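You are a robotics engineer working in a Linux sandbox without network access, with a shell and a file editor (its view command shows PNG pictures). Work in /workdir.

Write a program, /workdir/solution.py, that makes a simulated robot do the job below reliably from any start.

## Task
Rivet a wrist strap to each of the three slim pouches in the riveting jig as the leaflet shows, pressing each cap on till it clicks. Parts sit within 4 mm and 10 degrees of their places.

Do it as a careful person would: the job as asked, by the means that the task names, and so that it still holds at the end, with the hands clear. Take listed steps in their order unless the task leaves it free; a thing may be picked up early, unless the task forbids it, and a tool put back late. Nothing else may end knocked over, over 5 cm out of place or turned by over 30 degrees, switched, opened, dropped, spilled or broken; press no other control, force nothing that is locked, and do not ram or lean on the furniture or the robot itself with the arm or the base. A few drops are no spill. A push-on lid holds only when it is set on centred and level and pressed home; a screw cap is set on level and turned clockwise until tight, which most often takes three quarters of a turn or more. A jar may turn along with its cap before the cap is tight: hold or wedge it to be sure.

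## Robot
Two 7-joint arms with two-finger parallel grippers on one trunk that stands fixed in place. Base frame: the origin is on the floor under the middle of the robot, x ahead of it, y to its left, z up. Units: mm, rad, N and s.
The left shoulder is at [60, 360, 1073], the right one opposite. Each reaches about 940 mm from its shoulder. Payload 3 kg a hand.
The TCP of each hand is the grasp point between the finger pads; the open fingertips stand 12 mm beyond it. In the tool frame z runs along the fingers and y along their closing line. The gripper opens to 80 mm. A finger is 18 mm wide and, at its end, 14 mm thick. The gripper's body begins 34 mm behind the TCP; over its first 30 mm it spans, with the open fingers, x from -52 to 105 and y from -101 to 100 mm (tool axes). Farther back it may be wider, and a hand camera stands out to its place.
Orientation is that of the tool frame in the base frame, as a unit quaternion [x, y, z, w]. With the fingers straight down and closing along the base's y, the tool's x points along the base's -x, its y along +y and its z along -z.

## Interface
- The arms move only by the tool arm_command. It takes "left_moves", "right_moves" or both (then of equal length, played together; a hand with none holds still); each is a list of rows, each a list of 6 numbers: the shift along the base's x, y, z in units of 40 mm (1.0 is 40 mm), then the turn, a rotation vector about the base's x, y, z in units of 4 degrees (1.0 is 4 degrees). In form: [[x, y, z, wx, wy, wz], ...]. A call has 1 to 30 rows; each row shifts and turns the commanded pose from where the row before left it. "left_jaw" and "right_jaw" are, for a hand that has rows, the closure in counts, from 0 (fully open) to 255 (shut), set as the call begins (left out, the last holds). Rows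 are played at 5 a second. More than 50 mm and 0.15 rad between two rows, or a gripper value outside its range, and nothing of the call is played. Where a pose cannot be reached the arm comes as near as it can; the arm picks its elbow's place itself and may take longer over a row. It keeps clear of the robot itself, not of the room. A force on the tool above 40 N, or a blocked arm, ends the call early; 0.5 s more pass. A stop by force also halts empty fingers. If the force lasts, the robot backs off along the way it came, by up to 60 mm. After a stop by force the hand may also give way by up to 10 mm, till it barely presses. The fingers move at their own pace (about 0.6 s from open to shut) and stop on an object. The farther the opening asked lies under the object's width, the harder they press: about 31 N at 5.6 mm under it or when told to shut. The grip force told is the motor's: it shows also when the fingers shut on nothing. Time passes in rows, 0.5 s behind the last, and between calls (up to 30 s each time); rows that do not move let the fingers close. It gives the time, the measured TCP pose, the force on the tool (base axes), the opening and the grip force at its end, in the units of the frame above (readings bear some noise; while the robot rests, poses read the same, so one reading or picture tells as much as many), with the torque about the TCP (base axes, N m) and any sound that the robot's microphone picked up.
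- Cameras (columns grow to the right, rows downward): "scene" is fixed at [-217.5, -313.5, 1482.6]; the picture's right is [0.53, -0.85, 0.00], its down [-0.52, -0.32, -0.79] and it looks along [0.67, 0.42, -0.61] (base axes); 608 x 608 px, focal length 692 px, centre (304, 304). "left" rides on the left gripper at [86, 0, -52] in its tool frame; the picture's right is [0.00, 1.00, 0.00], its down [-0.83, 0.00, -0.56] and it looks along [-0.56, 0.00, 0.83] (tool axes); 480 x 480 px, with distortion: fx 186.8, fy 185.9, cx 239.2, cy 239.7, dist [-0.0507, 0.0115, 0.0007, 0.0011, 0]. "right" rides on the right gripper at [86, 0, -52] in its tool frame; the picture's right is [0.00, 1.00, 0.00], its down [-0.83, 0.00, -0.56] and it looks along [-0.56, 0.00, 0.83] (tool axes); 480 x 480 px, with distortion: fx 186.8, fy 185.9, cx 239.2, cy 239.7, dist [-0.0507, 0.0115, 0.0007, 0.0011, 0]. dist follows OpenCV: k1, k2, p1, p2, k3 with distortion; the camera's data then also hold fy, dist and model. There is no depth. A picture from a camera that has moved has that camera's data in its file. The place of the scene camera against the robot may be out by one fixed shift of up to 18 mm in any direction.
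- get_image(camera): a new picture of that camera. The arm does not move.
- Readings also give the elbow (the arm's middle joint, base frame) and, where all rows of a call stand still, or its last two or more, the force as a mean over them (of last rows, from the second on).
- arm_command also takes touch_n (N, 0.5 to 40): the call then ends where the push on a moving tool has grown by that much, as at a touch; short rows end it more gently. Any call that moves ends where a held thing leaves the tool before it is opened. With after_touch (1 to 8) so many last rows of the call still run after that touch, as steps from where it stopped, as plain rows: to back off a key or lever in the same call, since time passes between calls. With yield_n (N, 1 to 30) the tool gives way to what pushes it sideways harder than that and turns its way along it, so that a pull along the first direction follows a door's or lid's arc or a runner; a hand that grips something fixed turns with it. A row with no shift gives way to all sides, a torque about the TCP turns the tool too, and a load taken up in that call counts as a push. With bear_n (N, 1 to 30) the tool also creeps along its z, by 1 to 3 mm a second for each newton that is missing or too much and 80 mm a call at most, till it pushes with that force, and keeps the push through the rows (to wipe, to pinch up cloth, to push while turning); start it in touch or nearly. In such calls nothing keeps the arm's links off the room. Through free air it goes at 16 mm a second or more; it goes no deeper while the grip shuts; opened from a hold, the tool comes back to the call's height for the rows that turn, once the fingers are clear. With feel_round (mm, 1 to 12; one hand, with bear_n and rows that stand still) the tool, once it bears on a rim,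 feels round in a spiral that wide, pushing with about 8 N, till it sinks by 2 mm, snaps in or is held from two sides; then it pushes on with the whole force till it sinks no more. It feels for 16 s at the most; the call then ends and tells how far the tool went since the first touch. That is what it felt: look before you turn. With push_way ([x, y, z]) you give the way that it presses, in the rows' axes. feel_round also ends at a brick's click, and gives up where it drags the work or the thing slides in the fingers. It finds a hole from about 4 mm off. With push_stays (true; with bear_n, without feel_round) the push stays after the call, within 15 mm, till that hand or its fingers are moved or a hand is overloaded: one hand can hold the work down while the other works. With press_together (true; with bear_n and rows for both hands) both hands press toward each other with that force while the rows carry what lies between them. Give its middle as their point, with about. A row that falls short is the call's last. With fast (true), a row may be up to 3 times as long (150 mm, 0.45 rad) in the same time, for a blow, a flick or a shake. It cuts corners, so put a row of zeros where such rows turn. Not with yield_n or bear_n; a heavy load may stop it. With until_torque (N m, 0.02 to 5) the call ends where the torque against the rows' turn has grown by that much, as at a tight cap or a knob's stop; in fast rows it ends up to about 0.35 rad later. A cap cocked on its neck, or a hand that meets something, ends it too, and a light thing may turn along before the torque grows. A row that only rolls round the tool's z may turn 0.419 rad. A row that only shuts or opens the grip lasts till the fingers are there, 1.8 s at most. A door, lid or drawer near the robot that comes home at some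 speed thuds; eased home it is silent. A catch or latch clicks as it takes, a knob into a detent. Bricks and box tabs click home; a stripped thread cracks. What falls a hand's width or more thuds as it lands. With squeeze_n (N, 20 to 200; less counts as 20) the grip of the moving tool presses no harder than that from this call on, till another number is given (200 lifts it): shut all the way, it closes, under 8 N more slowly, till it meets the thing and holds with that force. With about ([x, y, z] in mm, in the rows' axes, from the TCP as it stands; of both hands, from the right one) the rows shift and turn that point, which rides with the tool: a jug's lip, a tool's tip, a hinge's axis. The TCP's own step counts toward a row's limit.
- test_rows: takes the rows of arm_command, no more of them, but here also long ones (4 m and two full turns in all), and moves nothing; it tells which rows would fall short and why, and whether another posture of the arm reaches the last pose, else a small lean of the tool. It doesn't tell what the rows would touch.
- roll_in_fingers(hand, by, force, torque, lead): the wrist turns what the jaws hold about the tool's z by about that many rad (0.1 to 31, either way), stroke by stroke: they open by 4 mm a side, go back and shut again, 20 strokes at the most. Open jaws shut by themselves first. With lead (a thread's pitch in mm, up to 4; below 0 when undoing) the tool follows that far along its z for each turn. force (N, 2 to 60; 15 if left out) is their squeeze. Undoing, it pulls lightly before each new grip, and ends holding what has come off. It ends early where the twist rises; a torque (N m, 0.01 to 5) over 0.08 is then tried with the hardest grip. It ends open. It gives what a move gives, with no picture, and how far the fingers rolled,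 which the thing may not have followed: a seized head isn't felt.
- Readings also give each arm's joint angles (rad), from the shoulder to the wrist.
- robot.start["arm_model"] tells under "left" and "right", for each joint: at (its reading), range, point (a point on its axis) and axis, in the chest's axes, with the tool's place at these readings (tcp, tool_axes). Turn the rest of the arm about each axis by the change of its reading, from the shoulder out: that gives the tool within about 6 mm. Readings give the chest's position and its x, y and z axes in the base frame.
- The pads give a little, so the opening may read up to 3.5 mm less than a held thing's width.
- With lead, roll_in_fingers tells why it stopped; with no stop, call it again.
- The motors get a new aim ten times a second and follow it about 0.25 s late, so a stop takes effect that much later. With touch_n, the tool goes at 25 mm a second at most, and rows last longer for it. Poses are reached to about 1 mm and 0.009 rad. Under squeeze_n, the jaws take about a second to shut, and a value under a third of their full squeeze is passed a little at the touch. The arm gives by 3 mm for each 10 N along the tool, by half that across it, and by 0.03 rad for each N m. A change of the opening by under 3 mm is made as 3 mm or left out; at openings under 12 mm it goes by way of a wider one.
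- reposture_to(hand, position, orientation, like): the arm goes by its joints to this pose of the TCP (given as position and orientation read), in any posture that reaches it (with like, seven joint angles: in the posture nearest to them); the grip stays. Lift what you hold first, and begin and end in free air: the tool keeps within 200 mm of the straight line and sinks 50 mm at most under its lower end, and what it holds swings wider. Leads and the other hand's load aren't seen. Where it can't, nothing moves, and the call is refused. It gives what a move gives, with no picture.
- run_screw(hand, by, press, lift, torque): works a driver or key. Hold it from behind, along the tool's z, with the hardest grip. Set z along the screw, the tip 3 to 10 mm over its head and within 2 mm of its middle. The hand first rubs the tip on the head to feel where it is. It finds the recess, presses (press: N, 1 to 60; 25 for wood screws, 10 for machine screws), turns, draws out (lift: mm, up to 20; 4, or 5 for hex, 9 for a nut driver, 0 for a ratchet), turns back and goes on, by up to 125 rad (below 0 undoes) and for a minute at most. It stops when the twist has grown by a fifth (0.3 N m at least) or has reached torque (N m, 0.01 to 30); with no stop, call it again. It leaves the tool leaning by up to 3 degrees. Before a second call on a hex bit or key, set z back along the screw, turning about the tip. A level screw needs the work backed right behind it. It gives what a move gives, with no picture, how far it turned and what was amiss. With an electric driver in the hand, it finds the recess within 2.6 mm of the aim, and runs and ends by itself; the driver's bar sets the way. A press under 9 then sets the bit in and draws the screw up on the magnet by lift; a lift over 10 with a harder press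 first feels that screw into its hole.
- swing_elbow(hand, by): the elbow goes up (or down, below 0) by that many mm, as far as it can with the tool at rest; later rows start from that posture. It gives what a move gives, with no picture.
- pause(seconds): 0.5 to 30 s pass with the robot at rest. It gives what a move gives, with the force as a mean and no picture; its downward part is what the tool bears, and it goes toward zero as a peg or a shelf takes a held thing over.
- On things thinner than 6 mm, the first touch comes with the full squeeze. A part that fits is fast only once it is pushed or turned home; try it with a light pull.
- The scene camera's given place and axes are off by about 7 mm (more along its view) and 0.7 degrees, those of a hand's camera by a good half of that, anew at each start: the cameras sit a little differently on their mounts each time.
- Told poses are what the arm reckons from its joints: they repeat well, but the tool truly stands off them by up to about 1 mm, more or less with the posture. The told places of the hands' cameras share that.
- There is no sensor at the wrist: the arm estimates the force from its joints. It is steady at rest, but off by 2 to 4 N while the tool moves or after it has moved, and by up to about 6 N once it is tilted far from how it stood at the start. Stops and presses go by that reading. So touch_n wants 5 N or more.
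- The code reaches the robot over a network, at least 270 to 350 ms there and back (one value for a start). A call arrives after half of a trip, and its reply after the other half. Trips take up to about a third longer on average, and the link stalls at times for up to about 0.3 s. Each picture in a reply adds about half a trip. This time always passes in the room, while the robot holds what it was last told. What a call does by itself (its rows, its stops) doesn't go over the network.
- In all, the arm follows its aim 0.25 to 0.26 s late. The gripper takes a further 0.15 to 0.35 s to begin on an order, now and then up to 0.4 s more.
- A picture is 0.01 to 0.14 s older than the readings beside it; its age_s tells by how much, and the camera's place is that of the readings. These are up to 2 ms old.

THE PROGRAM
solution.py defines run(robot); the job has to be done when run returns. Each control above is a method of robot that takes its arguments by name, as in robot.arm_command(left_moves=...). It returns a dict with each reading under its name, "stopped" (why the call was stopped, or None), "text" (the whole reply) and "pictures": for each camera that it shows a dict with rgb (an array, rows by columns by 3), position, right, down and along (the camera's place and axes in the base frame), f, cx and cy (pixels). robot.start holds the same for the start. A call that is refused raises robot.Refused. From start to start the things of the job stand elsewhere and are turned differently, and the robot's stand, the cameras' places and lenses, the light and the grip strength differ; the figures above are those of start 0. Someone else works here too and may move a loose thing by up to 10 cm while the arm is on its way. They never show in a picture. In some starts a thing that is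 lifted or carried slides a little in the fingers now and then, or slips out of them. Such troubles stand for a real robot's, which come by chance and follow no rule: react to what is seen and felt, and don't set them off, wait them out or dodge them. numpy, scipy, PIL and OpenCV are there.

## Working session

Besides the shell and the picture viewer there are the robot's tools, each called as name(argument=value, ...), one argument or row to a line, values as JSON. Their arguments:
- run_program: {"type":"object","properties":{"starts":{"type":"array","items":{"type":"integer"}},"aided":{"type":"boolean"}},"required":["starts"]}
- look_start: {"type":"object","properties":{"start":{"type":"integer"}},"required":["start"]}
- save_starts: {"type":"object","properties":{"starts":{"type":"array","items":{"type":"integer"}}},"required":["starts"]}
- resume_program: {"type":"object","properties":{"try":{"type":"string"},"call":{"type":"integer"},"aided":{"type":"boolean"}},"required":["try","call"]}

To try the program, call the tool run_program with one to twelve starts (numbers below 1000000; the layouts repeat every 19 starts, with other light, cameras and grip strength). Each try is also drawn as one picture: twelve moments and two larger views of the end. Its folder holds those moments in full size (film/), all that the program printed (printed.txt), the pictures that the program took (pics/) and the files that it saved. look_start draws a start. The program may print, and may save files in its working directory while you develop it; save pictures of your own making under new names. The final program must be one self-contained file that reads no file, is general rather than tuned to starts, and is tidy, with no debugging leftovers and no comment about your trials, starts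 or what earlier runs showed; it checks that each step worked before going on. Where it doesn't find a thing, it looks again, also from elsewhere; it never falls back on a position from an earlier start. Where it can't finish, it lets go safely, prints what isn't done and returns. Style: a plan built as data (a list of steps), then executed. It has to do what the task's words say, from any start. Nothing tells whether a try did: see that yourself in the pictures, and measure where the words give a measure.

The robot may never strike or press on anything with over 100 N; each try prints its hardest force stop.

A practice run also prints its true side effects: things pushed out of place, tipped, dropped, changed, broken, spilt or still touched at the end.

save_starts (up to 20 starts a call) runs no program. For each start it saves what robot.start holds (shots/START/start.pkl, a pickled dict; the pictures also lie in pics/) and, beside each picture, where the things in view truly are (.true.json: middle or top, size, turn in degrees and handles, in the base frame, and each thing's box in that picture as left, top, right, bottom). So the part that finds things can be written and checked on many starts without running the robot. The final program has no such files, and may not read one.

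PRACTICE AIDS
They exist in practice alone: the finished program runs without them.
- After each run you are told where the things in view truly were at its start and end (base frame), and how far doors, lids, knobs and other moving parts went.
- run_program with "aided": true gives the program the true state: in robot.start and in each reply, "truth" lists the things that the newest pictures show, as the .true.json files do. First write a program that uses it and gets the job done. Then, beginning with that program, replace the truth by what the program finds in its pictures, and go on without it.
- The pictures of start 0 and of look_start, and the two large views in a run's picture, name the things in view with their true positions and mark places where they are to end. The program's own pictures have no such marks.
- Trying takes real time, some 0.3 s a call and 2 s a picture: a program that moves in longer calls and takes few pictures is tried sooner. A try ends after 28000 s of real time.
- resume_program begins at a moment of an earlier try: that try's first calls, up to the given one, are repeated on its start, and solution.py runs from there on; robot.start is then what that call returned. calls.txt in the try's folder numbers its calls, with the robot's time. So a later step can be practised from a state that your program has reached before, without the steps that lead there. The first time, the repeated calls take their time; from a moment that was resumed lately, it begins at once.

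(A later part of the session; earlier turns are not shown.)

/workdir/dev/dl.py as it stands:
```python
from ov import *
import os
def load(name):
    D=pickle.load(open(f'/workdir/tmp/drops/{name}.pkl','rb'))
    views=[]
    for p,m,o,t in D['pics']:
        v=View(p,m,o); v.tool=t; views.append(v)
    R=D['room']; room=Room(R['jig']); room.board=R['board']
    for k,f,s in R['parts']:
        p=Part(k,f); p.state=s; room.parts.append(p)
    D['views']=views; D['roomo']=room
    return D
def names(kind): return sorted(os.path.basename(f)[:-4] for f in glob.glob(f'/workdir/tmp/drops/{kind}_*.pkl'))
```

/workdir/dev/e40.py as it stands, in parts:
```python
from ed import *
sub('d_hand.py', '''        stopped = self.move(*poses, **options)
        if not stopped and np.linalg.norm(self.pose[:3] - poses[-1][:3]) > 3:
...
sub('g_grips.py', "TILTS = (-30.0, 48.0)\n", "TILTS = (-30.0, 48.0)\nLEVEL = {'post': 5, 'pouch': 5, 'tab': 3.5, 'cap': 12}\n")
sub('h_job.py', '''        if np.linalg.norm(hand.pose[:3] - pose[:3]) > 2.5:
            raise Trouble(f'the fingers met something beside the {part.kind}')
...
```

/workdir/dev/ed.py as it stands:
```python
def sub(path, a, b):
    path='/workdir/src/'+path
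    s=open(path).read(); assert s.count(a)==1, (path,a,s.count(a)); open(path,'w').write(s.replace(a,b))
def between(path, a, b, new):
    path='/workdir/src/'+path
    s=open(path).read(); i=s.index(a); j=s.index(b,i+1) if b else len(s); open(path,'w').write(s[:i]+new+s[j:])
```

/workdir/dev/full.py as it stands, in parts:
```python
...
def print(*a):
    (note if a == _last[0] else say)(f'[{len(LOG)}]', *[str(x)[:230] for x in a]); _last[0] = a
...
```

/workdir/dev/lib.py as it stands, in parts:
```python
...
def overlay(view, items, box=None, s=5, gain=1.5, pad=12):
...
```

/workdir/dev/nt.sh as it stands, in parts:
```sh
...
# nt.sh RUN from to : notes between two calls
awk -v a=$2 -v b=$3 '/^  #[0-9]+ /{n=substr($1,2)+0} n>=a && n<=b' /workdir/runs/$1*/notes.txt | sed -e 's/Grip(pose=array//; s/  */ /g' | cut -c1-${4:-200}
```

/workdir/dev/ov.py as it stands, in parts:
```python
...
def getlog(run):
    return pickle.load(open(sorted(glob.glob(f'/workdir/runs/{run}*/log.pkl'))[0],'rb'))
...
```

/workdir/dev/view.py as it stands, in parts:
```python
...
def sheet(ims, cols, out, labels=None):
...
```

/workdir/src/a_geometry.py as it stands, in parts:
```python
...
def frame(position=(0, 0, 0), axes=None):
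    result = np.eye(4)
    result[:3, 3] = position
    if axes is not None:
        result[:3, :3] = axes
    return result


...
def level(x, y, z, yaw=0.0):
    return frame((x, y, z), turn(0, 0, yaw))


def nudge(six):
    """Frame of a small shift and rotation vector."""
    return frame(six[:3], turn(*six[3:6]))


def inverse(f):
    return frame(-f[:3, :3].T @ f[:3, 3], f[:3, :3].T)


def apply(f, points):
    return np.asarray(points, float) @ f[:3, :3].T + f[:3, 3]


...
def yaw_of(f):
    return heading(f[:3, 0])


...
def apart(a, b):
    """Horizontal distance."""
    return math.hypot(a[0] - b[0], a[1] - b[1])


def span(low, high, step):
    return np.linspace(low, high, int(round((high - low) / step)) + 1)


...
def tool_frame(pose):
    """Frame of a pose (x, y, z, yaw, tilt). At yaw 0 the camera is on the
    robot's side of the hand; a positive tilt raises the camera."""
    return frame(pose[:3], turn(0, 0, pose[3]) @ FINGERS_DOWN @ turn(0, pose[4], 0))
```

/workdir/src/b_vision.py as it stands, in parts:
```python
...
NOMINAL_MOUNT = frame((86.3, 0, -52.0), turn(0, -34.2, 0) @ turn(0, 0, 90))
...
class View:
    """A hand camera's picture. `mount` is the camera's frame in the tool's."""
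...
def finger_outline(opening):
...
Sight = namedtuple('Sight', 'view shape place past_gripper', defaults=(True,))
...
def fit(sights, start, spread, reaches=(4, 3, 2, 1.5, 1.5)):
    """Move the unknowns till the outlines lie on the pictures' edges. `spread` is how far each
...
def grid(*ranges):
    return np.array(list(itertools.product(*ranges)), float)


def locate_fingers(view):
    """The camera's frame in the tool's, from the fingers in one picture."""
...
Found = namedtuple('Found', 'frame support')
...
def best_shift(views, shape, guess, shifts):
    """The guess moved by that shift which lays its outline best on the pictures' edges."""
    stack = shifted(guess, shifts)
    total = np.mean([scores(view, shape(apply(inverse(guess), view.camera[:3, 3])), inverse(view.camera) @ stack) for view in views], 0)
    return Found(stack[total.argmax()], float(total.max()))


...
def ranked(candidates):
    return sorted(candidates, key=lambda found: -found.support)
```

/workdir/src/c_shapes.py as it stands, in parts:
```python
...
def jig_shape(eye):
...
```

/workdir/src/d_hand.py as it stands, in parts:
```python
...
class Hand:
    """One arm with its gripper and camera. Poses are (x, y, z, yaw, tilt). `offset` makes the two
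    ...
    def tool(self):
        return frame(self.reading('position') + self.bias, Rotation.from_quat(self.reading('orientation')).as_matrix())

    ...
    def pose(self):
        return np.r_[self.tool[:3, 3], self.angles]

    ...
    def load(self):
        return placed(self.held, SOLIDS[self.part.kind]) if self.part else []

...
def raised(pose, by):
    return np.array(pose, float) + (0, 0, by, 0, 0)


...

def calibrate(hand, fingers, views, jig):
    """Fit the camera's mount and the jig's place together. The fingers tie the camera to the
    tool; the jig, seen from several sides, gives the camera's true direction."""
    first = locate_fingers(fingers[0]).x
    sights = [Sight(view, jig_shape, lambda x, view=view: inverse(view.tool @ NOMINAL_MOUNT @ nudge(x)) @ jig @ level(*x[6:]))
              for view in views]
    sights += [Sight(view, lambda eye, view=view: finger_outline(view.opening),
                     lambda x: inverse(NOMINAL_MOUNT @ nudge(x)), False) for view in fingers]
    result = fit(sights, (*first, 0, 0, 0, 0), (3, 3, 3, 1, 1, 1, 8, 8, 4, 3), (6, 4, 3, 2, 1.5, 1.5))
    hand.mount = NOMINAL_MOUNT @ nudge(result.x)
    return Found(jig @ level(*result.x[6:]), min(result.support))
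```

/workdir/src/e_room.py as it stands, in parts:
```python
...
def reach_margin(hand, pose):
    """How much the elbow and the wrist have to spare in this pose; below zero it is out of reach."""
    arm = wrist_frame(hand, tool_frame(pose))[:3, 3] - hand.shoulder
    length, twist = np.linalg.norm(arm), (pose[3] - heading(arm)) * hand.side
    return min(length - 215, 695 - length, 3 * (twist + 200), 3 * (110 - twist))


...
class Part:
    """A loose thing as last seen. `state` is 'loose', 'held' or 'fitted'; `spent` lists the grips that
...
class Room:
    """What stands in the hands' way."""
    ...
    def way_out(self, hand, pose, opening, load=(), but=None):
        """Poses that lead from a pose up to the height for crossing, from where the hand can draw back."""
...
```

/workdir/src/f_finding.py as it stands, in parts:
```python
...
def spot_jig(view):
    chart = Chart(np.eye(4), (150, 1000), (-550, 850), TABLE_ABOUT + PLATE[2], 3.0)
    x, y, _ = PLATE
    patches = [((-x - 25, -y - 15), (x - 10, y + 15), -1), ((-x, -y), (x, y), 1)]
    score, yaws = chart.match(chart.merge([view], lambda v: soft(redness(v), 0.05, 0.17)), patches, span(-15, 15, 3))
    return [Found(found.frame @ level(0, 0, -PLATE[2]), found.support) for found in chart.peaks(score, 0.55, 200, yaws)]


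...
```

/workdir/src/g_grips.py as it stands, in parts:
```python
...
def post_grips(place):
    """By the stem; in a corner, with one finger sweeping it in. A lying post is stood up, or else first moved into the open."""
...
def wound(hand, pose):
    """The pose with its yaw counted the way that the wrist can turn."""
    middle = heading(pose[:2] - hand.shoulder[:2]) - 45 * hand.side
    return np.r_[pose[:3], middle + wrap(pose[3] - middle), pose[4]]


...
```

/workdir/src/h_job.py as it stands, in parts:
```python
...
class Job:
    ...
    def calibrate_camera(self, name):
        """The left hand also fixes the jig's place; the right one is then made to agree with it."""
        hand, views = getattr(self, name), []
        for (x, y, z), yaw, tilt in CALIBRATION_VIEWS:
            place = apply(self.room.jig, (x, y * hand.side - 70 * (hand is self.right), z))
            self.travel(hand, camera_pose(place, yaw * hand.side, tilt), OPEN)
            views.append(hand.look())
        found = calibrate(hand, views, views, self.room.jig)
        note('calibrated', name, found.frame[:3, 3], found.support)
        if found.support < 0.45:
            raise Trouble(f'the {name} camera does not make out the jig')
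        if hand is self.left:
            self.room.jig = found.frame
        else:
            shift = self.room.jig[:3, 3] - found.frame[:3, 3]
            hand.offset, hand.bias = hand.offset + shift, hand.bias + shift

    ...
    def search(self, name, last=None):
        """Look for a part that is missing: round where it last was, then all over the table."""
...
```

```bash
cd /workdir/dev && grep -E "^(examined|grip|slide|glance|\[|==)" ../runs/029_start101/notes.txt | sed -e 's/Grip(pose=array//; s/  */ /g' | cut -c1-170 | head -50; cat ov.py | head -60
```

```text
== find the jig (call 1)
== calibrate the left camera (call 5)
== find the pouches (call 12)
examined pouch [444.23 492.58 739.72] -> [385.63 472.3 739.47] 10 2 0.9204545454545454
examined pouch [434.26 615.08 739.72] -> [494.68 597.41 740.09] 153 0 0.8863636363636364
examined pouch [451.7 380.08 739.72] -> [393.81 353.41 740.14] 13 1 0.9659090909090908
== calibrate the right camera (call 28)
== find the posts, tabs and caps (call 35)
examined post [ 366.56 -164.4 739.72] -> [ 370.77 -165.09 739.72] 0 0 0.25683970636493997
== set a post into the left anvil (call 53)
grip post [ 547.69 -261.4 739.72] right ([ 552.69, -261.4 , 755.72, -0. , 0. ]), opening=20, width=3.4, grade=1)
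examined post [ 459.46 -264.94 739.72] -> [ 460.26 -263.95 739.72] 0 0 0.7204507191458625
grip post [ 460.26 -263.95 739.72] left ([ 465.26, -263.95, 755.72, 0. , 0. ]), opening=20, width=3.4, grade=0)
== set a post into the middle anvil (call 87)
grip post [ 503.91 -266.9 739.72] right ([ 508.91, -266.9 , 755.72, 0. , 0. ]), opening=20, width=3.4, grade=0)
== set a post into the right anvil (call 107)
slide post [707.04 -77.47 739.72] False
examined post [344.1 -15.9 739.72] -> [344.57 -15.7 739.72] 0 0 0.06764912465591127
examined post [ 368.06 -164.4 739.72] -> [ 370.48 -165.57 739.72] 0 0 0.29918948197855905
examined post [491.21 401.07 761.72] -> [483.6 403.37 766.57] -180 109 0.3401515886152698
examined post [486.74 516.57 761.72] -> [482.68 515.22 761.72] 0 0 0.2291341075425631
examined post [372.76 620.1 761.72] -> [367.09 619.67 768.35] -120 109 0.4553859344445876
examined post [423.77 642.58 761.72] -> [416. 646.22 768.88] 165 109 0.30310278108071775
examined post [459.73 480.57 761.72] -> [452.47 480.9 766.86] -150 109 0.3041118355473927
[182] set a post into the right anvil: no post can be got at
== set a post into the right anvil (call 182)
examined post [ 368.06 -164.4 739.72] -> [ 369.56 -165.39 739.72] 0 0 0.2758514918245853
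examined post [344.1 -15.9 739.72] -> [343.16 -16.08 739.72] 0 0 0.046810141296824724
examined post [ 485.06 -191.43 748.72] -> [ 481.66 -193.87 753.12] 100 38 0.3828818062167748
examined post [ 368.08 -114.9 739.72] -> [ 370.04 -119.09 747.18] -105 109 0.3430573652848387
examined post [465.7 365.07 761.72] -> [464.36 358.39 768.66] -45 109 0.27715292521708396
examined post [405.73 467.09 756.72] -> [409.06 466.26 759.51] 60 36 0.249382004148744
examined post [440.2 359.08 761.72] -> [434.38 351.4 767.73] -120 109 0.24738202430447911
[254] set a post into the right anvil: no post can be got at
== set a post into the right anvil (call 254)
examined post [ 366.56 -164.4 739.72] -> [ 370.55 -165.36 739.72] 0 0 0.2597311974107562
examined post [344.1 -15.9 739.72] -> [344.66 -17.06 739.72] 0 0 0.07065660440066185
examined post [465.7 365.07 761.72] -> [464.06 358.04 769.46] -45 109 0.26952996362799986
examined post [459.73 480.57 761.72] -> [452.74 478.88 767.53] -165 109 0.264610303787712
examined post [413.09 -74.41 739.72] -> [405.66 -74.86 744.72] -21 51 0.2621094162417593
examined post [447.77 623.08 761.72] -> [440.77 618.8 767.19] -150 109 0.37908898715524963
examined post [ 368.08 -114.9 739.72] -> [ 372.27 -115.61 739.72] 0 0 0.28992102126302366
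[330] set a post into the right anvil: no post can be got at
== lay a pouch over the left post (call 330)
grip pouch [393.81 353.41 739.72] left ([444.82, 376.72, 754.72, 13.3 , 0. ]), opening=68, width=46.5, grade=0)
== lay a pouch over the middle post (call 345)
grip pouch [385.63 472.3 739.72] left ([438.03, 492.28, 754.72, 9.61, 0. ]), opening=68, width=46.5, grade=0)
== lay a strap tab over the left post (call 359)
grip tab [504.07 -89.9 760.72] left ([503.07, -89.9 , 773.32, -0.01, 0. ]), opening=31.8, width=20.8, grade=0)
== lay a strap tab over the middle post (call 373)
from lib import *
import sys,glob
def getlog(run):
    return pickle.load(open(sorted(glob.glob(f'/workdir/runs/{run}*/log.pkl'))[0],'rb'))
def getview(D,i,mount,opening,tool=None):
    P=D['log'][i][2]['pictures']; v=View(list(P.values())[0],mount,opening); v.index=i
    if tool is not None: v.tool=tool
    return v
def fitpics(D,ks,size=310,gain=1.5,first=False):
    ims=[];lab=[]
    for k in ks:
        f=D['fits'][k]
        for n,(i,m,o) in enumerate(f['views'][:1 if first else 9]):
            v=getview(D,i,m,o,f['tools'][n]); placed=inverse(v.camera)@f['frame']
            out=globals()[f['shape']](inverse(placed)[:3,3]) if n else f['outline']
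            ims.append(overlay(v,[(out,placed)],None,size,gain)); lab.append(f"{k} {f['shape']} pic{i} {f['support']:.2f}")
    return ims,lab
if __name__=='__main__':
    D=getlog(sys.argv[1]); ks=[int(a) for a in sys.argv[2:]] or range(len(D['fits']))
    ims,lab=fitpics(D,ks); sheet(ims,5,'a.png',lab)
```

```bash
cd /workdir/dev && grep -E "^(examined|grip|slide|glance|\[|==)" ../runs/029_start108/notes.txt | sed -e 's/Grip(pose=array//; s/  */ /g' | cut -c1-170 | sed -n '18,75p'
```

```text
== set a post into the right anvil (call 102)
grip post [ 621.85 -382.97 740.03] right ([ 626.85, -382.97, 756.03, 0. , 0. ]), opening=20, width=3.4, grade=0)
== lay a pouch over the left post (call 115)
grip pouch [420.6 277.98 740.03] left ([472.76, 298.59, 755.03, 10.3 , 0. ]), opening=68, width=46.5, grade=0)
== lay a pouch over the middle post (call 130)
grip pouch [431.87 402.5 740.03] left ([487.89, 405.16, 755.03, -8.55, 0. ]), opening=68, width=46.5, grade=0)
== lay a pouch over the right post (call 144)
grip pouch [691.7 534.57 740.03] left ([635.64, 533. , 755.03, -9.65, 0. ]), opening=68, width=46.5, grade=1)
examined pouch [564.05 543.54 740.03] -> [574.5 481.41 740.21] 90 1 0.8920454545454546
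grip pouch [574.5 481.41 740.03] left ([563.89, 536.47, 755.03, 89.65, 0. ]), opening=68, width=46.5, grade=0)
== lay a strap tab over the left post (call 173)
grip tab [ 505.77 -189.48 761.03] right ([ 504.77, -189.48, 773.63, -0.12, 0. ]), opening=31.8, width=20.8, grade=0)
== lay a strap tab over the middle post (call 188)
grip tab [ 505.67 -239.48 761.03] right ([ 504.67, -239.48, 773.63, -0.12, 0. ]), opening=31.8, width=20.8, grade=0)
[195] lay a strap tab over the middle post: the tab slipped out of the fingers
== lay a strap tab over the middle post (call 195)
examined tab [ 467.85 -208.24 750.79] -> [ 512.18 -202.98 748.57] 8 2 0.6131456117403968
grip tab [ 505.56 -289.48 761.03] right ([ 504.56, -289.48, 773.63, -0.12, 0. ]), opening=31.8, width=20.8, grade=0)
== lay a strap tab over the right post (call 221)
slide tab [ 512.18 -202.98 749.03] (array([ 516.15, -202.45, 764.53, 7.52, 0. ]), array([29.74, 3.93, 0. , 0. , 0. ]))
examined tab [ 498.1 -204.84 749.03] -> [ 537.28 -199.39 748.47] 7 2 0.5824671723127761
slide tab [ 537.28 -199.39 749.03] (array([ 537.28, -199.39, 764.53, 7.14, 0. ]), array([29.77, 3.73, 0. , 0. , 0. ]))
examined tab [ 523.19 -201.16 749.03] -> [ 565.77 -196.11 748.31] 7 2 0.6555405569949054
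grip tab [ 565.77 -196.11 749.03] right ([ 564.78, -196.23, 761.63, 6.71, 0. ]), opening=31.8, width=20.8, grade=0)
== set a cap on the left post (call 256)
grip cap [ 601.57 -189.67 759.03] right ([ 601.57, -189.67, 771.83, 0. , 0. ]), opening=26, width=11.7, grade=0)
examined cap [ 601.57 -189.67 759.03] -> [ 595.07 -182.18 748.52] 41 90 0.5644048069311693
[266] set a cap on the left post: a cap was no longer where it had been
== set a cap on the left post (call 266)
grip cap [ 601.47 -239.67 759.03] right ([ 601.47, -239.67, 771.83, 0. , 0. ]), opening=26, width=11.7, grade=0)
examined cap [ 601.47 -239.67 759.03] -> [ 594.27 -232.48 747.84] -140 90 0.5221836845867683
[276] set a cap on the left post: a cap was no longer where it had been
== set a cap on the left post (call 276)
examined cap [ 668.54 -189.86 740.03] -> [ 673.17 -189.22 754.63] 0 153 0.5399360023950717
examined cap [ 656.8 -285.89 740.03] -> [ 650.55 -287.29 740.26] 0 3 0.46760307482538904
examined cap [610.8 79.99 750.03] -> [608.41 72.98 750.03] 0 0 0.7108709385446218
slide cap [608.41 72.98 750.03] None
grip cap [ 601.36 -289.67 759.03] right ([ 601.36, -289.67, 771.83, 0. , 0. ]), opening=26, width=11.7, grade=0)
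examined cap [ 601.36 -289.67 759.03] -> [ 596.22 -296.05 750.46] -60 92 0.30904055083413323
[308] set a cap on the left post: a cap was no longer where it had been
== set a cap on the middle post (call 308)
examined cap [ 664.02 -182.37 740.03] -> [ 660.37 -174.71 752.48] -85 89 0.6522714095173707
examined cap [ 661.17 -239.38 740.03] -> [ 661.04 -232.79 740.03] 0 0 0.8019368023038801
grip cap [ 661.04 -232.79 740.03] right ([ 657.76, -234.69, 754.2 , 30. , -15. ]), opening=26, width=11.7, grade=1)
[325] set a cap on the middle post: the fingers met something beside the cap
== set a cap on the middle post (call 325)
grip cap [ 658.02 -234.2 740.03] right ([ 653.96, -235.68, 756.13, 20. , -15. ]), opening=28, width=11.7, grade=1)
[328] set a cap on the middle post: the fingers met something beside the cap
== set a cap on the middle post (call 328)
slide cap [ 595.07 -182.18 748.52] None
slide cap [ 660.37 -174.71 752.48] None
examined cap [ 667.04 -189.86 740.03] -> [ 664.11 -187.8 750.85] 0 11 0.5479141015185305
examined cap [ 659.79 -281.38 740.03] -> [ 654.17 -274.16 753.19] 77 103 0.6267001420038414
examined cap [402.58 524.92 740.03] -> [408.19 525.01 734.48] 0 1 0.15922599183729347
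examined cap [504.26 93.2 772.03] -> [504.15 86.01 762.42] 39 93 0.43022919537637777
examined cap [ 659.84 -302.38 740.03] -> [ 659.07 -306.92 750.92] 0 3 0.6248105395012904
examined cap [ 345.83 -114.24 740.03] -> [ 347.21 -114.38 730.63] 0 2 0.12782232937001722
examined cap [504.09 154.7 772.03] -> [501.07 153.31 766.6 ] 0 2 0.39886259865927176
```

```bash
cd /workdir/dev && cat lib.py | head -70; ls ../runs/029_start104 ../runs/029_start104/pics | head -30; ls ../shots | wc -l; cat t48.py t50.py t70.py
```

```text
import glob as _g
for _f in sorted(_g.glob('/workdir/src/[a-y]_*.py')):
    exec(compile(open(_f).read(), _f, 'exec'))
import pickle
from view import *
np.set_printoptions(precision=2,suppress=True,linewidth=200)
def overlay(view, items, box=None, s=5, gain=1.5, pad=12):
    marks=[]
    for k,(outline,placed) in enumerate(items):
        uv,n=trace(view,outline,placed)
        ok=view.shows(uv)
        marks+= [(u,v,[(255,0,0),(0,255,0),(255,255,0),(0,255,255)][k%4] if o else (255,0,255)) for (u,v),o in zip(uv,ok)]
    if box is None:
        a=np.array([m[:2] for m in marks]); c=(a.min(0)+a.max(0))/2; r=int((a.max(0)-a.min(0)).max()/2+pad)
        box=(int(c[0]-r),int(c[1]-r),int(c[0]+r),int(c[1]+r))
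        if s>50: s=s/(2*r)
    import view as V
    return V.grid(view.rgb,box,s,gain,0,marks)
grid=lambda *r: np.array(list(itertools.product(*r)),float)
def ray(v,u,w):
    K=np.array([[v.focal[0],0,v.centre[0]],[0,v.focal[1],v.centre[1]],[0,0,1.]])
    n=cv2.undistortPointsIter(np.array([[[u,w]]],float),K,np.array(v.dist),None,None,(3,30,1e-9))[0,0]
    return v.camera[:3,3],unit(v.camera[:3,:3]@np.r_[n,1])
def onplane(v,u,w,axis,val):
    o,d=ray(v,u,w); return o+d*(val-o[axis])/d[axis]
def cross2(a,b):
    (o,d),(p,e)=a,b; t=np.linalg.solve(np.c_[d[:2],-e[:2]],(p-o)[:2]); return (o+d*t[0])[:2]
../runs/029_start104:
calls.txt
film
film.png
log.pkl
notes.txt
pics
printed.txt
solution.py

../runs/029_start104/pics:
000_left.json
000_left.png
000_right.json
000_right.png
000_scene.json
000_scene.png
005_left.json
005_left.png
008_left.json
008_left.png
010_left.json
010_left.png
013_left.json
013_left.png
015_left.json
015_left.png
017_left.json
017_left.png
020_left.json
19
from ov import *
D=getlog(sys.argv[1]); a,b=int(sys.argv[2]),int(sys.argv[3]); w=sys.argv[4]
last=None
for i in [0]+list(range(a,b)):
    n,kw,r=D['log'][i]
    o=[(tuple(int(c) for c in t['centre']),int(t['yaw']),t.get('tilt')) for t in r.get('truth') or [] if w in t['name'] and 'size' in t]
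    if o!=last: print(i,n,r.get('heard',''),o)
    last=o
import glob,re,sys,numpy as np
np.set_printoptions(precision=2,suppress=True,linewidth=200)
kind,shape=sys.argv[2],sys.argv[3]
for d in sorted(glob.glob(f'/workdir/runs/{sys.argv[1]}*')):
    out=[];prev=''
    for l in open(d+'/notes.txt'):
        m=re.match(r'  fit\d+ (\S+) pics \[\d+\] at .* moved \[\s*(\S+)\s+(\S+)\s+(\S+)\s*\]',l)
        if m: last=(m[1],float(m[2]),float(m[3])); new=True
        m=re.match(r'height (\w+) (\S+) off \[\s*(\S+)\s+(\S+)\s*\] (\w+)',l)
        if m and m[1]==kind:
            if new: out.append([last,m[5][0],[]]); new=False
            out[-1][2].append([float(m[k]) for k in (2,3,4)])
    for last,h,p in out:
        p=np.array(p); b=p[p[:,0].argmin()]
        print(d[-2:],h,'moved',last[1:],'n',len(p),'best h %.1f off %.1f %.1f'%tuple(b),'others',np.median(np.sort(p[:,0])[1:]).round(1) if len(p)>1 else '')
from dl import *
import time,lib
for n in names('cap')+names('tab')+names('pouch'):
    D=load(n); kind=D['kind']; room=D['roomo']; t=sorted(D['truth'],key=lambda t:apart(t['centre'],D['at']))[0]; c=np.array(t['centre'],float)
    room.parts=[p for p in room.parts if p.state!='held']; K=KINDS[kind]
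    g=min(K.spot(D['views'][:4],room),key=lambda f:apart(f.frame[:3,3],c)).frame
    f=K.settle(best_views(D['views'],c,K.views),g); p=Part(kind,f.frame); room.parts.append(p); lay(room,p,f.frame)
    fake=type('R',(),{'start':D['start']})(); hands=[Hand(fake,n) for n in ('left','right')]
    hands.sort(key=lambda h:apart(h.shoulder,c)); t0=time.time()
    ch=choose_grip(room,p,hands,hands); sl=None if ch else choose_slide(room,p,hands,hands)
    print(n,(p.position-room.jig[:3,3]).round(1),round(lean_of(p.frame)),ch and (ch[0].name,apply(inverse(p.frame),ch[1].pose[:3]).round(),ch[1].pose[3:].round(),ch[1][1:]),sl and sl[1:],round(time.time()-t0,1))
```

```bash
cd /workdir/dev && cat > t71.py <<'EOF'
from ov import *
D=getlog('029_start104'); L=D['log']
fake=type('R',(),{'start':L[0][2]})(); h=Hand(fake,'left')
def view(i):
    p=L[i][2]['pictures']['left']; v=View(p,h.mount,80.0); v.tool[:3,3]-=h.setback*np.array(p['along']); return v
v=view(4); ff=locate_fingers(v); print('fingers',ff); v.mount=NOMINAL_MOUNT@nudge(ff.x)
for f in spot_jig(v): print('spot',f.frame[:3,3],yaw_of(f.frame),f.support)
jig=spot_jig(v)[0].frame
views=[view(i) for i in (6,8,10)]
for w in views: print(locate_fingers(w))
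found=calibrate(h,views,views,jig); print(found.frame[:3,3],yaw_of(found.frame),found.support, (inverse(NOMINAL_MOUNT)@h.mount)[:3,3])
ims=[]
for w in [v]+views:
    w.mount=h.mount if w is not v else w.mount
    P=inverse(w.camera)@(found.frame if w is not v else jig)
    ims.append(overlay(w,[(jig_shape(inverse(P)[:3,3]),P),(finger_outline(80),inverse(w.mount))],(0,0,480,480),1.3,1.2))
sheet(ims,2,'a.png',['ov','1','2','3'])
EOF
python t71.py
```

```text
fingers Fit(x=array([-4.4 , -4.96,  6.38, -0.01, -0.21, -0.28]), support=[0.868421052631579])
spot [609. 113. 740.] 0.0 0.9162562489509583
Fit(x=array([-4.67, -5.38,  6.51, -0.2 , -0.08, -0.34]), support=[0.9213945193019932])
Fit(x=array([-4.27, -5.04,  6.29,  0.05, -0.27, -0.33]), support=[0.9573896912755874])
Fit(x=array([-4.35, -5.21,  6.51, -0.13, -0.21, -0.24]), support=[0.9736842105263158])
[608.65 113.7  739.89] -0.05586258115914287 0.19954577042023497 [-4.44 -5.45  6.58]
```

View /workdir/tmp/a.png

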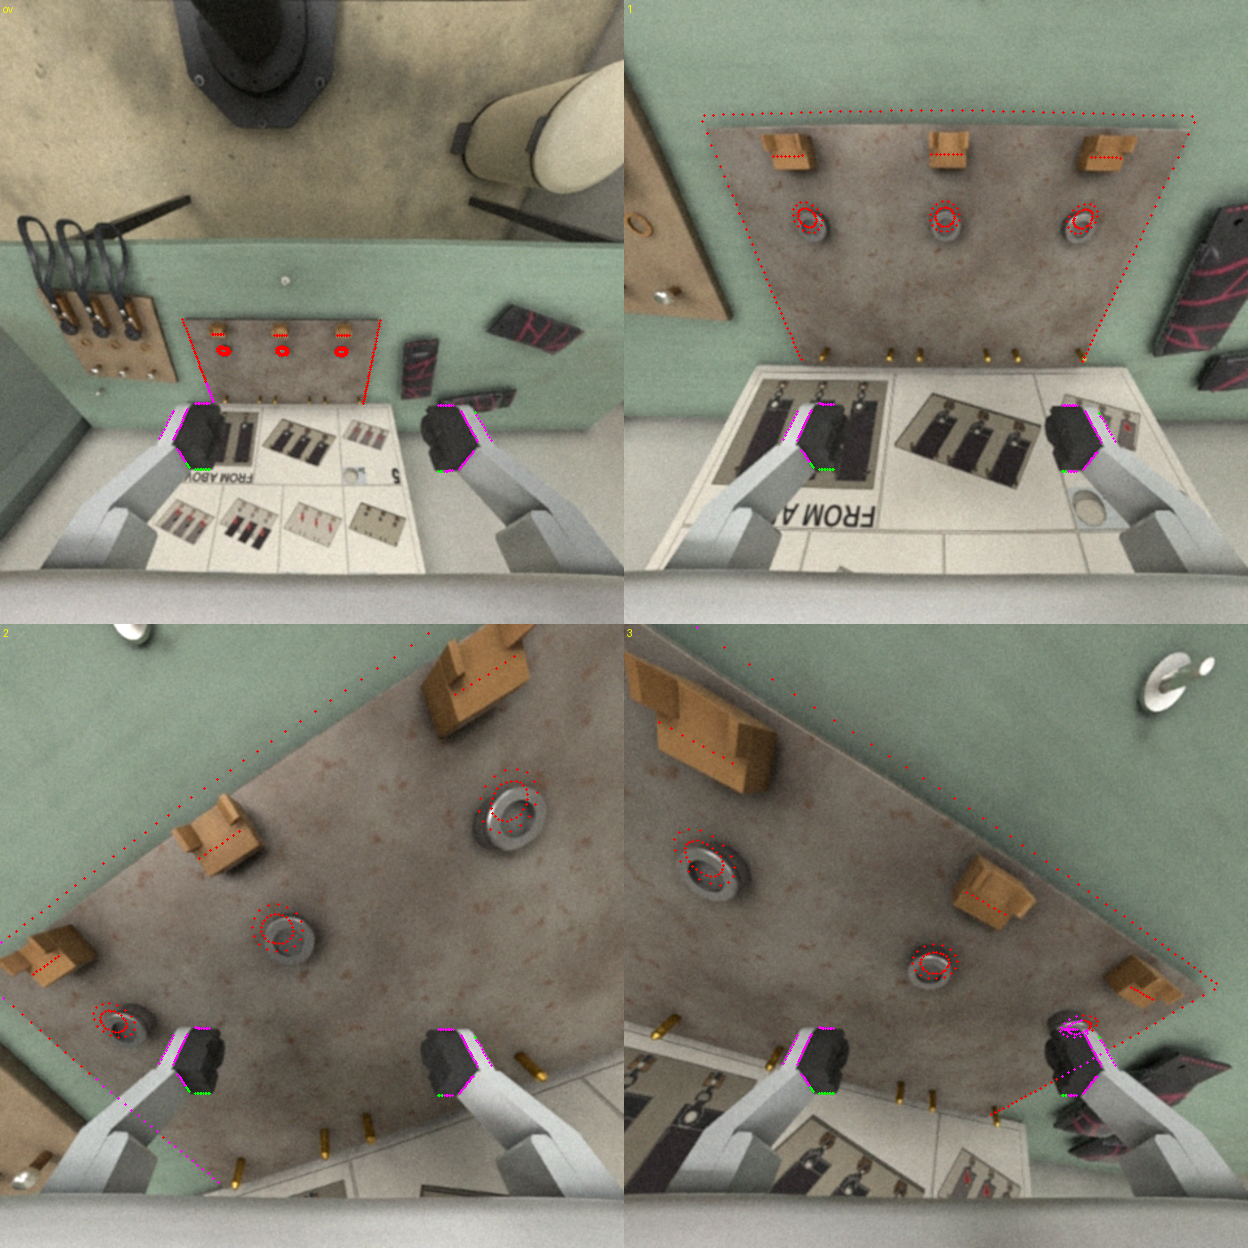

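```bash
cd /workdir/dev && python - <<'EOF'
from ed import *
between('d_hand.py','def calibrate(', None, '''def calibrate(hand, views, jig):
    """Fit the camera's mount and the jig's place together. The fingers tie the camera to the
    tool; the jig, seen from several sides, gives the camera's true direction."""
    first = np.median([locate_fingers(view).x for view in views], axis=0)
    for view in views:
        view.mount = NOMINAL_MOUNT @ nudge(first)
    shifts = grid(span(-18, 18, 1), span(-18, 18, 1), [0])
    jig = ranked(best_shift(views, jig_shape, jig @ level(0, 0, 0, yaw), shifts) for yaw in span(-3, 3, 1))[0].frame
    sights = [Sight(view, jig_shape, lambda x, view=view: inverse(view.tool @ NOMINAL_MOUNT @ nudge(x)) @ jig @ level(*x[6:]))
              for view in views]
    sights += [Sight(view, lambda eye, view=view: finger_outline(view.opening),
                     lambda x: inverse(NOMINAL_MOUNT @ nudge(x)), False) for view in views]
    result = fit(sights, (*first, 0, 0, 0, 0), (3, 3, 3, 1, 1, 1, 8, 8, 4, 3), (6, 4, 3, 2, 1.5, 1.5))
    hand.mount = NOMINAL_MOUNT @ nudge(result.x)
    return Found(jig @ level(*result.x[6:]), min(result.support))
''')
sub('h_job.py','calibrate(hand, views, views, self.room.jig)','calibrate(hand, views, self.room.jig)')
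EOF
cat > t72.py <<'EOF'
from ov import *
import time,re
rng=np.random.default_rng(0)
for d in sorted(glob.glob('/workdir/runs/029*')+glob.glob('/workdir/runs/025*')+glob.glob('/workdir/runs/027*')):
    D=pickle.load(open(d+'/log.pkl','rb')); L=D['log']
    fake=type('R',(),{'start':L[0][2]})()
    if not D['rooms']: continue
    out=[]
    for name in ('left','right'):
        h=Hand(fake,name)
        idx=[i for i,e in enumerate(L) if e[0]=='get_image' and e[1]['camera']==name]
        m=re.search(rf'calibrate the {name} camera \(call (\d+)',open(d+'/notes.txt').read())
        if not m: continue
        idx=[i for i in idx if i>=int(m[1])][:3]
        def view(i):
            p=L[i][2]['pictures'][name]; v=View(p,h.mount,80.0); v.tool[:3,3]-=h.setback*np.array(p['along']); return v
        jig=D['rooms'][-1]['jig']; first=D['rooms'][0]['jig']
        for g in (first if name=='left' else jig, jig@level(*rng.uniform(-12,12,2),0,rng.uniform(-2,2))):
            t0=time.time(); f=calibrate(h,[view(i) for i in idx],g)
            out.append(f'{(f.frame-jig)[:3,3].round(1)} {f.support:.2f}')
    print(d[-3:],(first-jig)[:2,3].round(),*out,round(time.time()-t0,1))
EOF
python t72.py
```

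```text
t63 [ 1. -1.] [-0.   0.   0.1] 0.75 [-0.1 -0.   0.1] 0.75 [ 0.1 -1.1 -0.4] 0.77 [ 0.1 -1.1 -0.4] 0.77 3.7
t68 [-2. -0.] [-0.  0.  0.] 0.76 [-0.  0.  0.] 0.76 [ 1.8 -0.7 -1.4] 0.75 [ 1.8 -0.7 -1.4] 0.75 3.9
t74 [-2. -1.] [-0.  -0.   0.1] 0.77 [-0.  -0.   0.1] 0.79 [ 0.1  0.7 -1.2] 0.84 [ 0.1  0.7 -1.2] 0.83 3.5
t76 [-1. -2.] [-0.  0.  0.] 0.69 [-0.1 -0.   0.1] 0.77 [-0.8  1.  -0.7] 0.80 [-0.8  1.  -0.7] 0.81 3.5
t77 [-4.  0.] [ 0. -0.  0.] 0.68 [-0.  0.  0.] 0.70 [ 1.2  0.5 -0.8] 0.73 [ 1.2  0.5 -0.8] 0.74 3.8
t78 [-1.  3.] [-0. -0.  0.] 0.60 [-0. -0.  0.] 0.62 [-0.6 -0.1 -0.7] 0.77 [-0.6 -0.1 -0.7] 0.77 3.3
t79 [-1.  0.] [-0.1 -0.   0. ] 0.72 [-0.1 -0.   0. ] 0.70 [-1.  -1.1 -0.9] 0.77 [-1.  -1.2 -0.9] 0.78 3.3
t80 [-0. -3.] [ 0.  -0.  -0.1] 0.80 [ 0.1 -0.  -0.1] 0.81 [ 0.6  0.4 -1.4] 0.78 [ 0.5  0.4 -1.4] 0.78 3.4
t81 [-0.  1.] [ 0. -0. -0.] 0.76 [ 0. -0.  0.] 0.76 [ 0.6  0.9 -0.9] 0.76 [ 0.6  0.9 -0.9] 0.76 3.5
t82 [-2. -1.] [ 0. -0.  0.] 0.62 [-0. -0. -0.] 0.65 [ 0.1 -0.2 -0.6] 0.73 [ 0.1 -0.2 -0.6] 0.73 3.2
t83 [ 0. -3.] [ 0.  0. -0.] 0.64 [ 0.1 -0.  -0. ] 0.65 [-0.9  1.8 -1.6] 0.81 [-1.   1.8 -1.6] 0.78 3.2
t84 [-1. -1.] [-0.  0.  0.] 0.75 [-0.  0.  0.] 0.78 [-0.7 -1.  -1. ] 0.82 [-0.7 -1.  -1. ] 0.83 3.2
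t85 [-4. -2.] [-0. -0.  0.] 0.76 [-0.   0.   0.1] 0.74 [-1.3  0.5 -0.9] 0.74 [-1.3  0.5 -0.9] 0.74 3.2
t86 [-2. -4.] [ 0. -0. -0.] 0.71 [ 0. -0. -0.] 0.72 [ 0.7  0.9 -1.4] 0.77 [ 0.7  0.9 -1.4] 0.78 3.2
100 [-1.  1.] [-0. -0.  0.] 0.72 [-0.1 -0.   0.1] 0.74 [ 0.  -1.8 -0.9] 0.69 [ 0.  -1.8 -0.9] 0.70 3.2
101 [-4.  2.] [-0.  0.  0.] 0.66 [-0.  0.  0.] 0.65 [ 1.6  0.9 -0.4] 0.84 [ 1.6  0.9 -0.4] 0.84 3.2
102 [-3. -0.] [-0.1 -0.   0.1] 0.74 [-0.1 -0.   0.1] 0.79 [-1.8 -0.  -1. ] 0.76 [-1.8 -0.  -1. ] 0.77 3.0
103 [-1. -1.] [-0.  0. -0.] 0.74 [-0. -0. -0.] 0.77 [ 0.1 -1.  -0.8] 0.74 [ 0.  -1.  -0.8] 0.73 3.1
104 [0. 0.] [ 6.6  1.8 -0. ] 0.66 [ 6.6  1.9 -0.1] 0.65 3.1
105 [-4. -1.] [ 0.1  0.  -0.1] 0.72 [ 0.   0.  -0.1] 0.71 [-1.5  2.1 -0.7] 0.68 [-1.4  2.  -0.7] 0.69 3.3
106 [1. 0.] [ 0. -0. -0.] 0.76 [ 0. -0. -0.] 0.77 [-0.4  0.5 -0.9] 0.74 [-0.4  0.5 -0.9] 0.75 3.1
107 [-2. -0.] [-0.  -0.   0.1] 0.68 [-0.1 -0.   0. ] 0.67 [ 1.8 -0.2 -1.3] 0.73 [ 1.8 -0.2 -1.3] 0.72 3.0
108 [-2. -1.] [-0.   0.   0.1] 0.78 [-0.  -0.   0.1] 0.82 [ 1.2 -1.  -0.4] 0.75 [ 1.3 -1.  -0.4] 0.75 3.0
109 [-0.  1.] [-0. -0.  0.] 0.61 [-0.  -0.   0.1] 0.65 [-0.8 -0.7 -0.7] 0.75 [-0.8 -0.7 -0.7] 0.74 3.0
110 [-0. -1.] [-0.  0.  0.] 0.73 [ 0.  0. -0.] 0.74 [-0.3  0.6 -1.2] 0.79 [-0.3  0.6 -1.1] 0.80 3.1
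111 [-0. -0.] [ 0. -0. -0.] 0.72 [ 0.  0. -0.] 0.71 [2.3 0.3 0.2] 0.65 [2.2 0.3 0.2] 0.65 3.0
```

```bash
cd /workdir/dev && ls ../runs/029_start101 ../shots/0; grep -c . ../runs/029_start101/printed.txt; cat > t73.py <<'EOF'
from ov import *
import json,os,re
P={}
for d in glob.glob('/workdir/runs/*'):
    if not os.path.exists(d+'/log.pkl'): continue
    s=int(d.split('start')[-1].split('_')[0])
    if s in P: continue
    try: L=pickle.load(open(d+'/log.pkl','rb'))['log']
    except Exception: continue
    t=L[0][2].get('truth')
    if not t: continue
    seen=[];jig=None
    for e in L[:50]:
        for u in e[2].get('truth') or []:
            if 'riveting jig' in u['name'] and 'size' in u: jig=u['centre']
            if 'post' in u['name'] and 'size' in u and all(apart(u['centre'],c)>3 for c in seen) and len(seen)<3: seen.append(u['centre'])
    if jig: P[s]=(jig,seen)
pickle.dump(P,open('/workdir/tmp/posts.pkl','wb'))
for s in sorted(P,key=lambda s:(s%19,s)):
    jig,seen=P[s]; print(s%19,s,[int(v) for v in jig[:2]],[(int(c[0]-jig[0]),int(c[1]-jig[1]),int(c[2])) for c in seen])
EOF
python t73.py
```

```text
../runs/029_start101:
calls.txt
film
film.png
log.pkl
notes.txt
pics
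printed.txt
solution.py

../shots/0:
pics
start.pkl
3
0 0 [465, 265] [(-176, -149, 747), (127, -389, 747), (33, -313, 756)]
0 19 [465, 265] [(-176, -149, 747), (127, -389, 747), (33, -314, 756)]
0 76 [465, 265] [(-176, -149, 747), (127, -389, 747), (33, -313, 756)]
1 20 [465, 215] [(185, -364, 747), (-151, -48, 747), (23, -448, 747)]
1 58 [465, 215] [(185, -364, 747), (-151, -48, 747), (23, -448, 747)]
1 77 [465, 215] [(185, -364, 747), (-150, -49, 747), (23, -448, 747)]
2 2 [465, 65] [(-23, -226, 744), (129, -344, 747), (-139, -277, 756)]
2 21 [465, 65] [(-23, -226, 744), (129, -343, 747), (-139, -277, 756)]
2 40 [465, 65] [(-23, -226, 744), (129, -343, 747), (-139, -277, 756)]
2 78 [465, 65] [(-23, -226, 744), (129, -343, 747), (-139, -277, 756)]
3 22 [465, 115] [(158, -359, 747), (-189, -312, 747), (17, -180, 747)]
3 79 [465, 115] [(158, -358, 747), (-188, -312, 747), (17, -180, 747)]
4 4 [465, 65] [(-84, -430, 747), (-22, -187, 747), (78, -244, 744)]
4 23 [465, 65] [(-84, -430, 747), (-22, -187, 747), (78, -244, 744)]
4 42 [465, 65] [(-84, -430, 747), (-22, -187, 747), (78, -244, 744)]
4 80 [465, 65] [(-84, -430, 747), (-22, -187, 747), (78, -244, 744)]
5 5 [465, 115] [(100, -441, 747), (54, -218, 744), (-159, -139, 747)]
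5 62 [465, 115] [(100, -441, 747), (54, -218, 744), (-159, -139, 747)]
5 81 [465, 115] [(100, -441, 747), (54, -218, 744), (-159, -139, 747)]
6 6 [515, 165] [(194, -242, 747), (-9, -432, 747), (35, -426, 747)]
6 63 [515, 165] [(194, -242, 747), (-9, -432, 747), (35, -426, 747)]
6 82 [515, 165] [(194, -242, 747), (-9, -432, 747), (35, -426, 747)]
7 26 [515, 65] [(77, -206, 747), (18, -186, 747), (57, -310, 756)]
7 45 [515, 65] [(-45, -95, 764), (-45, 95, 764), (-45, 0, 764)]
7 83 [515, 65] [(77, -206, 747), (18, -186, 747), (57, -310, 756)]
8 27 [465, 165] [(-23, -178, 747), (9, -447, 747), (119, -294, 747)]
8 84 [465, 165] [(-23, -178, 747), (8, -447, 747), (119, -294, 747)]
9 9 [615, 115] [(-169, 10, 747), (78, -380, 747), (194, -253, 747)]
9 66 [615, 115] [(-169, 10, 747), (78, -380, 747), (194, -254, 747)]
9 85 [615, 115] [(-169, 10, 747), (78, -380, 747), (194, -253, 747)]
10 29 [565, 165] [(-148, -393, 747), (-15, -181, 747), (147, -328, 756)]
10 67 [565, 165] [(-148, -393, 747), (-15, -181, 747), (147, -328, 756)]
10 86 [565, 165] [(-148, -393, 747), (-15, -181, 747), (147, -328, 756)]
11 11 [515, 115] [(-62, -236, 756), (15, -265, 744), (67, -193, 747)]
11 68 [515, 115] [(-62, -236, 756), (15, -265, 744), (67, -193, 747)]
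11 87 [515, 115] [(-62, -236, 756), (15, -265, 744), (67, -193, 747)]
12 12 [515, 215] [(42, -408, 747), (-105, -444, 747), (-55, -209, 756)]
12 88 [515, 215] [(42, -408, 747), (-105, -444, 747), (-55, -209, 756)]
13 13 [515, 65] [(-128, -405, 747), (107, -448, 747), (-169, -20, 747)]
13 70 [515, 65] [(-128, -405, 747), (107, -448, 747), (-169, -20, 747)]
13 89 [515, 65] [(-128, -405, 747), (107, -448, 747), (-169, -20, 747)]
14 14 [465, 115] [(181, -299, 747), (13, -369, 756), (146, -341, 747)]
14 71 [465, 115] [(181, -299, 747), (13, -369, 756), (146, -341, 747)]
14 90 [465, 115] [(181, -299, 747), (13, -369, 756), (146, -341, 747)]
15 15 [465, 165] [(-50, -174, 749), (91, -316, 747), (140, -287, 747)]
15 53 [465, 165] [(-50, -174, 749), (91, -316, 747), (140, -287, 747)]
15 72 [465, 165] [(-50, -174, 749), (91, -316, 747), (140, -287, 747)]
15 91 [465, 165] [(-50, -174, 749), (91, -316, 747), (140, -287, 747)]
16 16 [465, 215] [(89, -243, 747), (161, -382, 747), (90, -385, 747)]
16 73 [465, 215] [(89, -243, 747), (161, -382, 747), (90, -385, 747)]
16 92 [465, 215] [(89, -243, 747), (161, -382, 747), (90, -385, 747)]
17 17 [515, 165] [(50, -204, 744), (30, -183, 747), (42, -437, 747)]
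17 74 [515, 165] [(50, -204, 744), (31, -182, 747), (42, -437, 747)]
18 18 [565, 265] [(167, -291, 747), (58, -356, 756), (36, -184, 747)]
18 75 [565, 265] [(167, -291, 747), (58, -356, 756), (36, -183, 747)]
```

View /workdir/runs/029_start101/pics/000_scene.png

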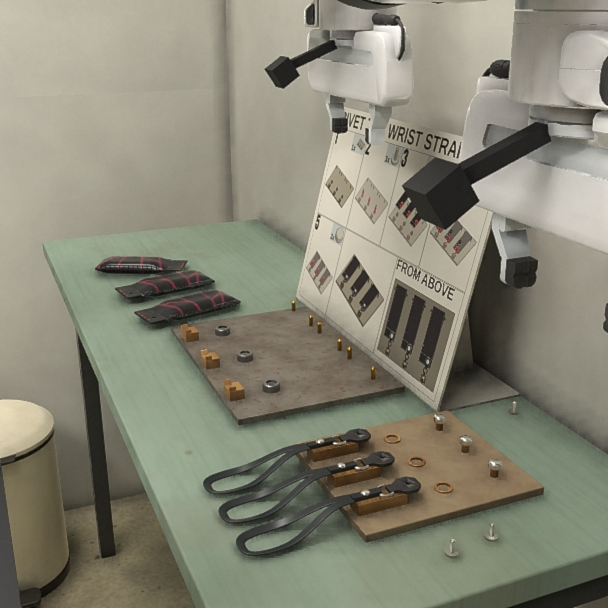

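```bash
cd /workdir/dev && grep -h -A1 "^grip post \[ *7[0-9][0-9]" ../runs/0{25_start63,27_start82}*/notes.txt | grep grip| cut -c1-200; cat > t74.py <<'EOF'
from ov import *
import time
def setup(run,k=-1,call=None):
    D=getlog(run); R=D['rooms'][k] if call is None else [r for r in D['rooms'] if r['call']<=call][-1]
    room=Room(R['jig']); room.board=R['board']
    for kind,f,s in R['parts']:
        p=Part(kind,f); p.state=s; room.parts.append(p)
    fake=type('R',(),{'start':D['log'][0][2]})(); hands=[Hand(fake,n) for n in ('right','left')]
    return D,room,hands
if __name__=='__main__':
    D,room,hands=setup('029_start101',call=108)
    p=[p for p in room.parts if p.kind=='post' and p.state=='loose'][0]
    print(p.position,yaw_of(room.jig),apply(inverse(room.jig),p.position),apply(inverse(room.jig),room.board[:3,3]))
    h=hands[0]
    grips=[g._replace(pose=wound(h,g.pose)) for g in post_grips(p.frame)]
    gaps=room.gaps(h,[g.pose for g in grips],40,only_tall=True)
    for k in np.argsort(-gaps)[:14]:
        g=grips[k]; t,l=room.gaps(h,[g.pose,raised(g.pose,3)],g.opening,(),p)
        print(apply(inverse(tool_frame(g.pose)),p.position).round(),g.pose[3:],g.opening,gaps[k].round(1),t,l,round(reach_margin(h,g.pose)),room.way_out(h,g.pose,g.opening,(),p) is not None)
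EOF
python t74.py
```

```text
grip post [708.88 -77.05 739.91] right Grip(pose=array([ 691.5 , -106.9 ,  756.43,  -20.  ,   -5.  ]), opening=80.0, width=3.4, grade=1)
grip post [708.84 -78.15 740.16] right Grip(pose=array([ 691.46, -108.  ,  756.68,  -20.  ,   -5.  ]), opening=80.0, width=3.4, grade=1)
[707.04 -77.47 739.72] -0.01468058357121893 [ 192.95 -242.48    0.  ] [  23.49 -304.96   -0.  ]
[-5. 34. 17.] [-20.  -5.] 80.0 3.1 [3.11 2.08] [3.78 6.78] 106 True
[ 0. 34. 17.] [-20.  -5.] 80.0 1.6 [1.59 1.59] [4.21 7.21] 103 True
[-5. 34. 17.] [-15.  -5.] 80.0 1.3 [1.29 0.24] [3.78 6.78] 105 True
[-5. 34. 17.] [-25.  -5.] 80.0 1.1 [1.07 1.07] [3.78 6.78] 107 True
[ 1. 34. 17.] [-25. -10.] 80.0 0.4 [ 0.45 -0.32] [3.42 6.42] 114 True
[-5. 34. 17.] [-10.  -5.] 80.0 -0.8 [-0.78 -1.85] [3.78 6.78] 104 True
[ 0. 34. 17.] [-15.  -5.] 80.0 -0.8 [-0.8 -0.8] [4.21 7.21] 101 True
[ 1. 34. 17.] [-20. -10.] 80.0 -0.8 [-0.83 -1.86] [3.42 6.42] 114 True
[-4. 34. 17.] [-30. -10.] 80.0 -2.5 [-2.48 -3.44] [2.55 5.55] 116 True
[ 1. 34. 17.] [-15. -10.] 80.0 -2.6 [-2.61 -3.67] [3.42 6.42] 114 True
[-5. 15. 17.] [-5. -5.] 50 -3.1 [-3.08 -4.17] [3.78 6.78] 94 True
[-5. 34. 17.] [-5. -5.] 80.0 -3.1 [-3.08 -4.17] [3.78 6.78] 102 True
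[ 0. 34. 17.] [-10.  -5.] 80.0 -3.1 [-3.13 -3.13] [4.21 7.21] 100 True
[-5. 15. 17.] [-10.  -5.] 50 -3.2 [-3.18 -3.14] [3.78 6.16] 94 True
```

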